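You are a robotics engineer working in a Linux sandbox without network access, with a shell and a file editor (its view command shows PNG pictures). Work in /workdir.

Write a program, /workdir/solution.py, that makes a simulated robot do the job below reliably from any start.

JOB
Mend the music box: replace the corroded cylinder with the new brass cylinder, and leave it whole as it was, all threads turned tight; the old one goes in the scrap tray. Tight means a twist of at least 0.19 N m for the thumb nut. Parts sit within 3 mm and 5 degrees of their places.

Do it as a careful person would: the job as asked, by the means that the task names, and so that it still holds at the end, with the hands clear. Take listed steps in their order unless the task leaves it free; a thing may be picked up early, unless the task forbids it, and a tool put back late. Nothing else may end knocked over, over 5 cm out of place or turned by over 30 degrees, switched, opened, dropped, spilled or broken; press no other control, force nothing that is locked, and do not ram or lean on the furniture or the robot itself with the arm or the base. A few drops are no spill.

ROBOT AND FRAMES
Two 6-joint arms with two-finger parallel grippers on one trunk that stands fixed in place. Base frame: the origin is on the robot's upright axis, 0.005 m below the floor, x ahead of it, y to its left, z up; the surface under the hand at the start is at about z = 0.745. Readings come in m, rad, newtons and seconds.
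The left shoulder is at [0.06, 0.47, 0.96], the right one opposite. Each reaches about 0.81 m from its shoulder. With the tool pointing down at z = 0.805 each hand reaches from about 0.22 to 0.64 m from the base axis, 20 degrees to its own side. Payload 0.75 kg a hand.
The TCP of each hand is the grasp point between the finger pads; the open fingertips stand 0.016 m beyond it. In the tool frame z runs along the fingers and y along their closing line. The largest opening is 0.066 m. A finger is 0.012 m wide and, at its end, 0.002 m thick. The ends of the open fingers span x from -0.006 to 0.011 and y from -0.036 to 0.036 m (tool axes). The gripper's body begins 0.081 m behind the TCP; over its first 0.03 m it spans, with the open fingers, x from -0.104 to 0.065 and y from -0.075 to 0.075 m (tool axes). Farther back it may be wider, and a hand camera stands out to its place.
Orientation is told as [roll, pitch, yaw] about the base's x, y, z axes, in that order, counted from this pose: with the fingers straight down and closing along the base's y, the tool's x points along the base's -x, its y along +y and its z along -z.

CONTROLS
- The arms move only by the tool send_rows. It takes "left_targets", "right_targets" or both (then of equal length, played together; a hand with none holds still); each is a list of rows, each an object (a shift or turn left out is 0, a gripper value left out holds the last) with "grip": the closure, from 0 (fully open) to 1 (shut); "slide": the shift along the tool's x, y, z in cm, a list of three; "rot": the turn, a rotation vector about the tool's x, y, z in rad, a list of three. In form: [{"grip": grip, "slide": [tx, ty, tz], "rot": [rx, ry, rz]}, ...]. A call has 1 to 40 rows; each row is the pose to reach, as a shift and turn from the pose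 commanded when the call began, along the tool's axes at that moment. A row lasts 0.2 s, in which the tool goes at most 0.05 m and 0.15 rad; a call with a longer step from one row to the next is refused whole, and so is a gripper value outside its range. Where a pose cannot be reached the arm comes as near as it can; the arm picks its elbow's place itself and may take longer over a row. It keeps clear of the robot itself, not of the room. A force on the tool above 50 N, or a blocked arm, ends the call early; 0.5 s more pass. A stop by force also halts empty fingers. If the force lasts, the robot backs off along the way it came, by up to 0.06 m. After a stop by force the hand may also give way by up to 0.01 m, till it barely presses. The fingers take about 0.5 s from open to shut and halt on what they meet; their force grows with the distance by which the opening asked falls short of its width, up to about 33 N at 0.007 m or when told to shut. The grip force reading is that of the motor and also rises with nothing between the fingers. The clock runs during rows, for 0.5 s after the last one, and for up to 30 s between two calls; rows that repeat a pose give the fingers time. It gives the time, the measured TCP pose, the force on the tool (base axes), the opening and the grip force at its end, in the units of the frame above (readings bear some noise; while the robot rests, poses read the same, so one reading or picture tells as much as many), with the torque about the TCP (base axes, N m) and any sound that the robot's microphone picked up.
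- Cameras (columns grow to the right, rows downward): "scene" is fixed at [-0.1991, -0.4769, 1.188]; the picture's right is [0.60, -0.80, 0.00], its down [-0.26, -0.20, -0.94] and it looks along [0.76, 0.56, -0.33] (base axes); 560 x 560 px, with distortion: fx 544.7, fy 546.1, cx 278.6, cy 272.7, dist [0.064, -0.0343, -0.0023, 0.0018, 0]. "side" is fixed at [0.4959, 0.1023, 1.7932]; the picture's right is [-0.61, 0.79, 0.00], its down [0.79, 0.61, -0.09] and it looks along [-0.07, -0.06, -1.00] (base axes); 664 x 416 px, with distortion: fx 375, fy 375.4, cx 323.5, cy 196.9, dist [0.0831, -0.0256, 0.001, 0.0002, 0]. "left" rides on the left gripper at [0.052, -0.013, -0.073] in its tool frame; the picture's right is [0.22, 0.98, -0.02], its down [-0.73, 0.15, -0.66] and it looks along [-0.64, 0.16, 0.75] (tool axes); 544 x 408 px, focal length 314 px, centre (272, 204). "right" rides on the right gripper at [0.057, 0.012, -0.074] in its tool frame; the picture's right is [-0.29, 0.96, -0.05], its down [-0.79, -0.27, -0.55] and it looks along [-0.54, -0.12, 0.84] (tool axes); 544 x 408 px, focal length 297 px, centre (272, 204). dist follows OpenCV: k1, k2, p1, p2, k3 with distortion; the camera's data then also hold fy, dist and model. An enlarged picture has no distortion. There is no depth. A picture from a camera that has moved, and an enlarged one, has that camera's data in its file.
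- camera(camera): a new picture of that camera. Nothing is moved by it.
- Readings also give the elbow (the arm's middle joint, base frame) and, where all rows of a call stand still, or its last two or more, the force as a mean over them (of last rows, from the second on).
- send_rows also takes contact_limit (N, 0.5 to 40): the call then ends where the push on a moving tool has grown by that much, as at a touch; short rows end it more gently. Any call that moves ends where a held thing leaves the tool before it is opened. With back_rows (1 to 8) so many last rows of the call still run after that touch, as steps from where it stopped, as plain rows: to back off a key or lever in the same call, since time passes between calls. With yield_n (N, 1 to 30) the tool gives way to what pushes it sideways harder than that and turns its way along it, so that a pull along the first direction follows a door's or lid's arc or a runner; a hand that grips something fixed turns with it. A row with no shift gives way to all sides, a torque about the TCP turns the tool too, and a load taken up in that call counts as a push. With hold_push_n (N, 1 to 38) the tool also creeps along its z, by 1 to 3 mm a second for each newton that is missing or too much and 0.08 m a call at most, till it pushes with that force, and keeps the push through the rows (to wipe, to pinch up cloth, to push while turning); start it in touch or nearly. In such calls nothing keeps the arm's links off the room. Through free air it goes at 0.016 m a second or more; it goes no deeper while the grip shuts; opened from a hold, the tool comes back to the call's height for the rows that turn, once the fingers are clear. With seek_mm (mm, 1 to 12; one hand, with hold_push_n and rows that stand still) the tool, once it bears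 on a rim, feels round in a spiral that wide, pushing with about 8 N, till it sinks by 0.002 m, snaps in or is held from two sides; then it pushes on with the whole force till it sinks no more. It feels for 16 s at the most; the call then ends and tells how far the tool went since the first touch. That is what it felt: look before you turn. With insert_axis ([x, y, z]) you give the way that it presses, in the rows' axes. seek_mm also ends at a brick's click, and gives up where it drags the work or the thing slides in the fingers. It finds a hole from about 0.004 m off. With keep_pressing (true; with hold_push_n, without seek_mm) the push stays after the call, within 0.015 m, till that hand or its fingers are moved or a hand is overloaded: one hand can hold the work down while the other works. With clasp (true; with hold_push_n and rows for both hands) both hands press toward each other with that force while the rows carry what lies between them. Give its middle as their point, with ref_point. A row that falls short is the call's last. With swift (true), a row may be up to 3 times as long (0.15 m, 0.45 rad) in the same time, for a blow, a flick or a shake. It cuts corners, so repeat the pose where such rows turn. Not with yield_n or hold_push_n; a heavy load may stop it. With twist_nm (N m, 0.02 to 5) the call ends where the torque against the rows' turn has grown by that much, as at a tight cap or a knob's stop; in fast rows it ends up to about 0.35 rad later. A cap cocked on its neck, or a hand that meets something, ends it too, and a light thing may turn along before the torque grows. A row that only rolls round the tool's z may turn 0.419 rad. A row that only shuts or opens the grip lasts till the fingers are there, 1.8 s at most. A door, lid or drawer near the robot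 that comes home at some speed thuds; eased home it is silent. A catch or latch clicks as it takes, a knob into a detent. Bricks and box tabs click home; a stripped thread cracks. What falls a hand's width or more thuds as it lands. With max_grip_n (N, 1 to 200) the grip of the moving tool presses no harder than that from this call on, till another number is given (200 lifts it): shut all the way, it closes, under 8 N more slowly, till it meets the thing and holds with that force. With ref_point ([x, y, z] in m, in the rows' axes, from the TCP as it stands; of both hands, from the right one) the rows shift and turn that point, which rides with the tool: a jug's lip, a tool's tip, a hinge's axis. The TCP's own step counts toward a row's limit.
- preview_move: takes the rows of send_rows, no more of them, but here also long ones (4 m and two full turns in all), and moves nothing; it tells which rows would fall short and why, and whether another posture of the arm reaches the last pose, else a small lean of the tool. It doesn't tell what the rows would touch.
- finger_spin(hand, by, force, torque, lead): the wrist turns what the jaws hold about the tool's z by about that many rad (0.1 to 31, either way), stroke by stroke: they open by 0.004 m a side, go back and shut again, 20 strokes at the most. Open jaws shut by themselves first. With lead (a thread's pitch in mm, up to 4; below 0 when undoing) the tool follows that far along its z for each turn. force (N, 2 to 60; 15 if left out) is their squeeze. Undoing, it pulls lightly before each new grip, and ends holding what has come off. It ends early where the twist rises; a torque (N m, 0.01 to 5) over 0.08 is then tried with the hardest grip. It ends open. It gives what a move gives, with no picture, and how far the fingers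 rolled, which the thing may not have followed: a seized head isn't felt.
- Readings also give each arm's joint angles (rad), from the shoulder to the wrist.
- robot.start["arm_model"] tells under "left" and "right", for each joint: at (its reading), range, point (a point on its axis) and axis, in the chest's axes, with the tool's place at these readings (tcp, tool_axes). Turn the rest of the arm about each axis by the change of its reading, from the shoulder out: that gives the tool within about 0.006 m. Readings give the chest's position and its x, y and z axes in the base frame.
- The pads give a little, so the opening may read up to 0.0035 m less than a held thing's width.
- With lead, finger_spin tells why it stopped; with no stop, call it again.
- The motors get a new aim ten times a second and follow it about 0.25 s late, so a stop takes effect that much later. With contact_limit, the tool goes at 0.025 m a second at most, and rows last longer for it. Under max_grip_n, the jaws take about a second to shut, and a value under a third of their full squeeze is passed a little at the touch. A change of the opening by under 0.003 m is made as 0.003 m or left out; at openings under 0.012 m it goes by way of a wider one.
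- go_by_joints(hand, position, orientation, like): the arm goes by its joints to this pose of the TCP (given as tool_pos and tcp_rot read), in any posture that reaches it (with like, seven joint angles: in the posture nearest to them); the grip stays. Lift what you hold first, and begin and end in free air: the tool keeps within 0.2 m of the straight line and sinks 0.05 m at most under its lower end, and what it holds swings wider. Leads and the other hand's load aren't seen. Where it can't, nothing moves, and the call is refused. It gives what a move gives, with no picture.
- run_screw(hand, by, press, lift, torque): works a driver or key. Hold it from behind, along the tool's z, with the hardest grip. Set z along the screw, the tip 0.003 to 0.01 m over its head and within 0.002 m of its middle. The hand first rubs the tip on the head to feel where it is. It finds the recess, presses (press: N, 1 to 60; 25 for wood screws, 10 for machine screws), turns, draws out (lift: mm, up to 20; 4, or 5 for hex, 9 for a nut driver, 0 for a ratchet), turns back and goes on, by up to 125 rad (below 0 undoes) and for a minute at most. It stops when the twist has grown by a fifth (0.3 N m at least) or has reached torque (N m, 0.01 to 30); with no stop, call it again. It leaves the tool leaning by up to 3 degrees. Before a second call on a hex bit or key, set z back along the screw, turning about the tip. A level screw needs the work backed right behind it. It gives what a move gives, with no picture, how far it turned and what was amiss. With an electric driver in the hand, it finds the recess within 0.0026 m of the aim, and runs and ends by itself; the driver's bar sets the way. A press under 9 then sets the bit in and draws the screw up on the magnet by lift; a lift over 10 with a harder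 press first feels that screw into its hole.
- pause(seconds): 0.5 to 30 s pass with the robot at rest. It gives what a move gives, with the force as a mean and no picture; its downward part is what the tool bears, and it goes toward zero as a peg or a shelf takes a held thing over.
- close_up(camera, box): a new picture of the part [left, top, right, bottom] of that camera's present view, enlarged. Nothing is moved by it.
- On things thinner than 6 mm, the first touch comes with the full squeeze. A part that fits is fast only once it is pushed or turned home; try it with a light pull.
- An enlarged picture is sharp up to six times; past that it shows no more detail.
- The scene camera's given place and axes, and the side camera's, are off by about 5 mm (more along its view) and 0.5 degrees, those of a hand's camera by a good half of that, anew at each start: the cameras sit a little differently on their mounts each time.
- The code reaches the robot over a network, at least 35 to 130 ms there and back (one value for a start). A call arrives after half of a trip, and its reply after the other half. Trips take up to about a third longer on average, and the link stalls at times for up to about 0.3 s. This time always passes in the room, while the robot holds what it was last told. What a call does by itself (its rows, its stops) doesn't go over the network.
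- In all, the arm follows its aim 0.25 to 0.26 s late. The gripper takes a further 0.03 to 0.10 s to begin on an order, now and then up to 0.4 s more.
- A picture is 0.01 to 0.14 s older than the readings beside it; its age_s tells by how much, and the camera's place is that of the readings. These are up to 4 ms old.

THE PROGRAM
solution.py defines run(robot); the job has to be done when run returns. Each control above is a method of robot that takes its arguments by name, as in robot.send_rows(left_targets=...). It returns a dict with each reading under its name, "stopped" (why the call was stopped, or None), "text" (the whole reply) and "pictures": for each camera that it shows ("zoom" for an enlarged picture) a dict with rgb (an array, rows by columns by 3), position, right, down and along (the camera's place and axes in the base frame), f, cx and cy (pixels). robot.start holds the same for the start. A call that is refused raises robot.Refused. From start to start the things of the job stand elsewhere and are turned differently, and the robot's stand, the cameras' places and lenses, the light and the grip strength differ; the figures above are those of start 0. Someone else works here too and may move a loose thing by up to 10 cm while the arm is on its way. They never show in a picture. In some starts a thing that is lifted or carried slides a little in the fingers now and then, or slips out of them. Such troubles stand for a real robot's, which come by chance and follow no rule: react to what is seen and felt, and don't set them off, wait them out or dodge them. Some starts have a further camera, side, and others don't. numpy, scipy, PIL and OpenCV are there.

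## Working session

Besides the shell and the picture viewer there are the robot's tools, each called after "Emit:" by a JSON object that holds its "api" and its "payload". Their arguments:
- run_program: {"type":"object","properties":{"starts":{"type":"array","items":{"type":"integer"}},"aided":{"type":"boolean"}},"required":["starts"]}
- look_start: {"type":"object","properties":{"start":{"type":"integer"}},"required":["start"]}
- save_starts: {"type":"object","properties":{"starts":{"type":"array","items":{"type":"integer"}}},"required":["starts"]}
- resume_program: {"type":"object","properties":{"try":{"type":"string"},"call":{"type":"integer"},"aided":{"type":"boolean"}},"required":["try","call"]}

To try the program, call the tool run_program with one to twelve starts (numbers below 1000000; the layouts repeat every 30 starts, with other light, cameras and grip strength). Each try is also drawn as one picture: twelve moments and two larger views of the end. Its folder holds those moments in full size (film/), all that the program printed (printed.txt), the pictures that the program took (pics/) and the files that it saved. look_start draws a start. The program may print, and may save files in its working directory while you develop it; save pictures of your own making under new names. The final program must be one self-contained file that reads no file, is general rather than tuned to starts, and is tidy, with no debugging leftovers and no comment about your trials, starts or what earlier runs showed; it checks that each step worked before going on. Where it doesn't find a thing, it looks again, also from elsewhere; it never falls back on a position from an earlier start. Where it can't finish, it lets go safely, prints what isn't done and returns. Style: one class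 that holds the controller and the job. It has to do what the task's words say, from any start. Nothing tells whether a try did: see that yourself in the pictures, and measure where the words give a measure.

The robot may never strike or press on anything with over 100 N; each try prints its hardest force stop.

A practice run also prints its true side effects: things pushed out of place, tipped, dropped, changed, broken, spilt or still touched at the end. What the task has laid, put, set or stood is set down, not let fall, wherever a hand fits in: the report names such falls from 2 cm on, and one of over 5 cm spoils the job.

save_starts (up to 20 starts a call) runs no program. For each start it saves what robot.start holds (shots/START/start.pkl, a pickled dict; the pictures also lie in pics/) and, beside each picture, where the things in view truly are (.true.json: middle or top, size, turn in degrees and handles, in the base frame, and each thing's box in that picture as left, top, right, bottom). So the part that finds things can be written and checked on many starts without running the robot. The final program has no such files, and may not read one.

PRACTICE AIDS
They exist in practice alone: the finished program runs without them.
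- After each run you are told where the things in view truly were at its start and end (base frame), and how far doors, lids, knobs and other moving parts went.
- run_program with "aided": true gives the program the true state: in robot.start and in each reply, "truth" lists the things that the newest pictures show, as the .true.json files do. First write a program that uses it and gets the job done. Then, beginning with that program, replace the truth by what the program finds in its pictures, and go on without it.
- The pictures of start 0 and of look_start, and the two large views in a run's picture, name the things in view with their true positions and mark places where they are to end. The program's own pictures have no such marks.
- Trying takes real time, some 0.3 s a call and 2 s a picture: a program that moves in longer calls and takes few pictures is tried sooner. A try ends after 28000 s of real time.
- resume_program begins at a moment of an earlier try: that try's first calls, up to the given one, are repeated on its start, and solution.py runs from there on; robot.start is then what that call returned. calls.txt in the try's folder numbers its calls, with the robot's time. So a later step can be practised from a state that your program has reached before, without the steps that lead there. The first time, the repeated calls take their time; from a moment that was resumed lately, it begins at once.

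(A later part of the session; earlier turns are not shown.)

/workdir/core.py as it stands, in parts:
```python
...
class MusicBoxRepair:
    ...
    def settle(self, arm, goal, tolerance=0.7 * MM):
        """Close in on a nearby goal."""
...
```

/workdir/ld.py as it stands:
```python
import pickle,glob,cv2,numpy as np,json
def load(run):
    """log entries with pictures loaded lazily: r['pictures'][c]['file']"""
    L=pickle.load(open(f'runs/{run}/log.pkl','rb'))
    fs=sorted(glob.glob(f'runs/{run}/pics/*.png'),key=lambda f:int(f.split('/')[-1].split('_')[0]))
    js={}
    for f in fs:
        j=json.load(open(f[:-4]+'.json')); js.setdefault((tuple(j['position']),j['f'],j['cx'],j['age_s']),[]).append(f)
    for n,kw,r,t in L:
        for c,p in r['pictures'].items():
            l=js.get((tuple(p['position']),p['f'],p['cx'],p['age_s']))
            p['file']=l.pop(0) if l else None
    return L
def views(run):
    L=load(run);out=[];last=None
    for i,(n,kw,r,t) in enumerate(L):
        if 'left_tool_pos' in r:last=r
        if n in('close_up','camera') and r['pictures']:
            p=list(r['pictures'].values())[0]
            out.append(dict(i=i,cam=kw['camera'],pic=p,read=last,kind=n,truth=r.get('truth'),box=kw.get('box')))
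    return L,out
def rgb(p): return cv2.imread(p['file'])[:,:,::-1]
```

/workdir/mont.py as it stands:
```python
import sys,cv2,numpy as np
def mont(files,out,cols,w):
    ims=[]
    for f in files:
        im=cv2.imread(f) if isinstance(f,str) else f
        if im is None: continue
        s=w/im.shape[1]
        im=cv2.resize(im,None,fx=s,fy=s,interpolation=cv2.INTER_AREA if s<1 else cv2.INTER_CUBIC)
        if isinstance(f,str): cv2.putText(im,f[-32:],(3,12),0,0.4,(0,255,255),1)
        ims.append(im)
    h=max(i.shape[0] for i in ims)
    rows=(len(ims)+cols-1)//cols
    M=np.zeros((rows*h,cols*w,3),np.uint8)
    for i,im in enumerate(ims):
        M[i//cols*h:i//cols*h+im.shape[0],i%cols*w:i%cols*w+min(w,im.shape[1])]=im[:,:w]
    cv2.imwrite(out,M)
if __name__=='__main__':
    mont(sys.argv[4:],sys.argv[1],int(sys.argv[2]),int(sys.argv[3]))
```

```bash
cd /workdir
sed -n '/^! left/,/! off/p' runs/009_start3/out.txt | grep -v "learn" | sed -E 's/ +/ /g; s/\[ /[/g; s/music\(7.*//; s/tq \[[^]]*\]//' | cut -c1-120 | head -24; grep -E "^(down|  tighten|press|   T |STOP|   TEXT|!)" runs/009_start3/out.txt | sed -n '/down 5/,$p' | sed -E 's/ +/ /g; s/\[ /[/g; s/music\(7.*//' | cut -c1-135 | awk 'NR<9 || /T |press|TEXT/ || NR%3==0' | head -44
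```

```text
! left D 0.562 S 2.40 lean 0.00
 T music(412,-3,777 y-97 t0) thumb(445,59,814 y-97 t0) thumb(429,-72,815 y-116 t0) 
 part thumb nut q 0.47 n 27 [0.0 -0.0 -0.7|0.0 0.0 -0.0] seat [0.0 -0.0 -0.7|0.0 0.0 -0.0]
 T music(412,-3,777 y-97 t0) thumb(445,59,814 y-97 t0) thumb(429,-72,815 y-116 t0) 
 part thumb nut q 0.45 n 28 [0.0 -0.1 -0.6|0.0 0.0 -0.0] seat [0.0 -0.1 -1.3|0.0 0.0 -0.0]
 settle 6 [0.0 -0.1 -3.3|-0.2 -0.2 -0.1] -> [0.5 -0.5 0.9|-0.6 -0.4 -0.2]
stroke 0  f [-1.5 0.1 0.8] w 23.1 gf 33 lag [0. -26. -12. 2. -8. 5.] [2.3 -2.9 0.6|-1.3 -1.0 -0.1]
 T music(411,-2,777 y-96 t0) thumb(443,61,815 y177 t0) thumb(428,-71,815 y-115 t0) 
 part thumb nut q 0.44 n 27 [0.1 -0.1 0.2|0.0 0.0 0.0] seat [0.1 -0.1 -1.1|0.0 0.0 0.0]
 settle 5 [-0.2 -1.5 1.8|-1.3 -1.1 -0.3] -> [1.1 -0.8 2.9|-0.2 -0.2 -0.1]
stroke 1  f [-5.9 6.1 3.9] w 23.4 gf 8 lag [6. -16. -13. 0. -12. 13.] [0.7 -5.1 1.2|-0.8 -0.9 0.3]
 T music(410,-1,777 y-96 t0) thumb(441,63,815 y76 t0) thumb(428,-69,815 y-115 t0) 
 part thumb nut q 0.46 n 28 [0.1 -0.2 0.5|0.0 0.0 0.0] seat [0.1 -0.2 -0.6|0.0 0.0 0.0]
 settle 8 [-0.3 -3.9 2.5|-0.9 -1.0 -0.1] -> [0.2 0.2 1.2|-0.2 -0.4 -0.3]
stroke 2  f [0.6 0.5 0.5] w 23.1 gf 9 lag [1. -22. -13. 0. 5. 10.] [0.7 -1.5 0.9|-0.3 -0.5 0.3]
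 T music(409,0,777 y-95 t0) thumb(440,64,816 y-13 t0) thumb(428,-69,815 y-114 t0) 
 part thumb nut q 0.43 n 26 [0.1 -0.2 0.6|0.0 0.0 -0.0] seat [0.1 -0.2 0.0|0.0 0.0 -0.0]
 settle 2 [-0.5 -1.0 2.8|-0.3 -0.5 -0.4] -> [0.4 -0.8 2.1|-0.6 -0.2 -0.3]
stroke 3  f [-8.1 8.5 -0.5] w 23.4 gf 8 lag [4. -25. -18. 2. -6. 10.] [2.3 -4.5 2.0|-1.4 -0.7 0.2]
 T music(407,1,777 y-94 t0) thumb(437,66,817 y-104 t0) thumb(428,-67,815 y-113 t0) 
 part thumb nut q 0.41 n 24 [0.1 -0.2 0.9|0.0 0.0 0.0] seat [0.1 -0.2 0.9|0.0 0.0 0.0]
 settle 2 [-0.6 -1.5 2.9|-1.0 -0.8 -0.5] -> [1.2 -0.2 1.6|-0.2 -0.5 0.3]
stroke 4  f [-4. 5.5 1.8] w 23.1 gf 9 lag [2. -25. -15. 1. -5. 11.] [1.8 -3.3 1.2|-0.9 -1.0 0.9]
 T music(406,2,777 y-93 t0) thumb(435,67,818 y166 t0) thumb(428,-65,815 y-112 t0) 
down 5 tq [0.02 -0.01 0.03] f [-3.3 2.7 0.1] w 23.1 gf 7 lag [2. -16. -8. 1. 2. -7.] [-0.6 -0.6 1.2|-0.2 0.1 -0.7]
 T music(403,5,777 y-91 t0) thumb(429,71,815 y-78 t0) thumb(427,-62,815 y-110 t0) 
down 6 tq [-0.07 -0.11 -0.02] f [-0.8 1. 1.3] w 23.1 gf 6 lag [1. -19. -5. 1. -2. -5.] [-0.5 -0.6 -0.1|-0.5 -0.2 -0.2]
 T music(403,5,777 y-91 t0) thumb(430,71,814 y11 t0) thumb(427,-62,815 y-110 t0) 
down 7 tq [0.21 0.09 0.06] f [0.5 -2. 0.8] w 24.1 gf 7 lag [3. -15. -5. 1. -4. -15.] [-0.7 -0.7 -1.2|-0.3 -0.7 -1.0]
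! down 7 8 0.0006 [-1.9 1.0 -2.8|0.0 0.0 0.5] 396.4
 T music(403,5,777 y-91 t0) thumb(430,71,814 y-96 t0) thumb(428,-62,815 y-110 t0) 
 tighten 0 tq [-0.02 0.32 0.08] f [8. -9. 0.1] w 22.7 gf 33 lag [-1. -28. -3. -1. -4. -16.]
 tighten 1 tq [-0.01 0.33 0.18] f [8.5 -7.7 2.3] w 22.7 gf 33 lag [-1. -28. -3. -1. -4. -28.]
 tighten 4 tq [-0.14 0.26 0.23] f [6.8 -7.4 1.6] w 22.7 gf 33 lag [-1. -28. -3. -1. -4. -29.]
 T music(403,5,777 y-91 t0) thumb(430,71,814 y-98 t0) thumb(428,-62,815 y-110 t0) 
 tighten 6 tq [-0.19 0.06 0.3 ] f [5.2 -5.8 1.1] w 22.7 gf 33 lag [-1. -28. -3. -1. -4. -36.]
 tighten 9 tq [-0.07 0.21 0.28] f [7.3 -7.3 0.2] w 22.7 gf 33 lag [-1. -28. -5. -1. -2. -39.]
 T music(403,5,777 y-91 t0) thumb(430,71,814 y-102 t0) thumb(428,-62,815 y-110 t0) 
 tighten 11 tq [0.11 -0.22 0.34] f [1.5 -3.6 0.9] w 22.7 gf 33 lag [-1. -26. -9. -2. 1. -33.]
 tighten 14 tq [-0.14 0.15 0.39] f [6.2 -5.8 0.1] w 22.7 gf 33 lag [-1. -26. -9. -2. 1. -41.]
 T music(403,5,777 y-91 t0) thumb(430,71,814 y-105 t0) thumb(428,-62,815 y-110 t0) 
 tighten 16 tq [0.01 0.28 0.37] f [8.1 -8.3 1. ] w 22.7 gf 33 lag [-1. -25. -10. -2. 3. -47.]
 tighten 19 tq [-0.31 -0.09 0.44] f [3.2 -3.8 0.1] w 22.7 gf 33 lag [-1. -25. -10. -2. 3. -53.]
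 T music(403,5,777 y-91 t0) thumb(430,71,814 y-109 t0) thumb(428,-62,815 y-110 t0) 
 tighten 21 tq [-0.26 -0.07 0.44] f [-2.8 1.9 0.5] w 22.7 gf 33 lag [-1. -25. -12. -1. 3. -57.]
 tighten 24 tq [0.05 0.23 0.46] f [0.7 -1.7 -0.3] w 22.7 gf 33 lag [1. -25. -10. -6. 3. -45.]
 T music(404,5,777 y-91 t0) thumb(430,71,814 y-111 t0) thumb(428,-62,815 y-110 t0) 
press
 tighten 25 tq [-0.24 0.12 0.31] f [-4.6 4.1 7. ] w 22.7 gf 33 lag [1. -12. -7. -4. -7. -43.]
 tighten 28 tq [0.02 0.22 0.53] f [1.6 -1.9 7.8] w 22.7 gf 32 lag [1. -12. -7. -4. -7. -62.]
 T music(404,5,777 y-91 t0) thumb(431,71,814 y-114 t0) thumb(428,-62,815 y-110 t0) 
 tighten 30 tq [0. 0.21 0.56] f [-0.7 -0.5 7. ] w 22.7 gf 33 lag [1. -12. -7. -4. -7. -66.]
 tighten 33 tq [0. 0.21 0.57] f [0.5 -0.4 6.3] w 22.7 gf 33 lag [1. -12. -7. -4. -7. -64.]
 T music(404,5,777 y-91 t0) thumb(431,71,814 y-118 t0) thumb(428,-62,815 y-110 t0) 
 tighten 35 tq [0.09 0.28 0.5 ] f [4.2 -6. 7.2] w 22.7 gf 33 lag [1. -12. -9. -2. -5. -64.]
 tighten 38 tq [-0.02 0.18 0.56] f [-0.2 -1. 7.3] w 22.7 gf 33 lag [2. -12. -9. -2. -5. -62.]
 T music(404,5,777 y-91 t0) thumb(431,71,814 y-121 t0) thumb(428,-62,815 y-110 t0) 
 tighten 40 tq [-0.02 0.23 0.54] f [0.6 -0.6 7. ] w 22.7 gf 33 lag [2. -10. -11. -4. -4. -57.]
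 tighten 43 tq [0.05 0.24 0.54] f [1.1 -2.7 6.6] w 22.7 gf 33 lag [2. -10. -11. -4. -4. -57.]
 T music(404,5,777 y-91 t0) thumb(431,70,814 y-124 t0) thumb(428,-62,815 y-110 t0) 
 tighten 45 tq [-0.08 -0.27 0.51] f [-4.8 4.7 6.4] w 22.7 gf 33 lag [4. -10. -11. -4. -4. -48.]
 tighten 48 tq [-0.2 0.01 0.5 ] f [-4.5 5.6 5.1] w 23.1 gf 34 lag [2. -10. -11. -4. -4. -55.]
 T music(404,5,777 y-92 t0) thumb(431,70,814 y-126 t0) thumb(428,-62,815 y-111 t0) 
 tighten 50 tq [-0.06 -0.17 0.29] f [-2. 2.1 6.2] w 22.7 gf 33 lag [4. -10. -11. -2. -5. -27.]
 tighten 53 tq [-0.05 -0.14 0.4 ] f [-5.2 5.6 6.5] w 22.7 gf 33 lag [4. -10. -11. -2. -5. -48.]
 T music(404,5,777 y-92 t0) thumb(432,70,814 y-127 t0) thumb(428,-63,815 y-111 t0) 
 tighten 55 tq [-0.13 -0.2 0.3 ] f [-4.9 5.3 6.3] w 22.4 gf 33 lag [4. -10. -11. -2. -7. -32.]
 tighten 58 tq [-0.12 -0.2 0.32] f [-10.4 11. 3.3] w 22.4 gf 33 lag [6. -10. -11. -1. -7. -34.]
```

```bash
cd /workdir && export OMP_NUM_THREADS=1 OPENBLAS_NUM_THREADS=1; python3 - <<'E'
from ld import *
from mont import mont
L,V=views('009_start9')
ims=[cv2.imread(v['pic']['file'])[60:280,130:400] for v in V if 270<v['i']<297]
L,V=views('009_start13')
ims+=[cv2.imread(v['pic']['file'])[60:280,130:400] for v in V if v['i'] in (340,346,360,367)]
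mont(ims,'v/a.png',4,330)
E
python3 tc.py 009_start9 right 286 297
```

```text
286  2 rz 0.00 w40.3 pos   0.0   0.0   0.0 cmd   2.6   1.4  11.0 lag  -1 -14  -7   1   4   1 f   1.8   1.0   1.3 tz-0.01 
287  2 rz 0.00 w40.3 pos   1.0   1.0   3.7 cmd   4.4   3.1  25.3 lag  -1 -35  -3   1  -2  -2 f   1.6   2.0  -1.5 tz-0.03 
288  2 rz 0.00 w40.3 pos   1.6   1.4   3.7 cmd   3.8   2.5  20.9 lag  -1 -30   3   1  -1   2 f   9.2  10.0  -0.5 tz 0.00 
289  1 rz-0.00 w40.3 pos   1.1   1.0   3.6 cmd   4.8   3.4  22.9 lag  -1 -30  -5   1  -3   1 f  -7.3  -5.8  -2.4 tz-0.05 
290  1 rz 0.00 w26.2 pos   0.2   1.8   3.4 cmd   4.8   3.4  22.9 lag  -2 -30  -3  -1  -3   1 f   1.6   1.6   0.3 tz-0.01 
291  3 rz-0.01 w26.2 pos   1.1   1.7  10.4 cmd   3.6   6.4  35.7 lag   3 -44   6   2 -14  -1 f  -4.4  -5.3  -4.2 tz 0.03 
293  3 rz 0.00 w26.2 pos   0.4   1.9   9.6 cmd   1.1   5.4  37.4 lag   3 -48   4   2   1  -1 f  15.2  13.8  -2.6 tz 0.00 
295  6 rz-0.00 w 0.0 pos   1.6   1.8  18.0 cmd   1.6   1.8  18.0 lag  -0  -0  -0   0  -1   0 f   4.8   3.9   1.4 tz 0.02 stopped in row 6 (right hand): the held thing left the tool; the commanded pose is now the measured one
```

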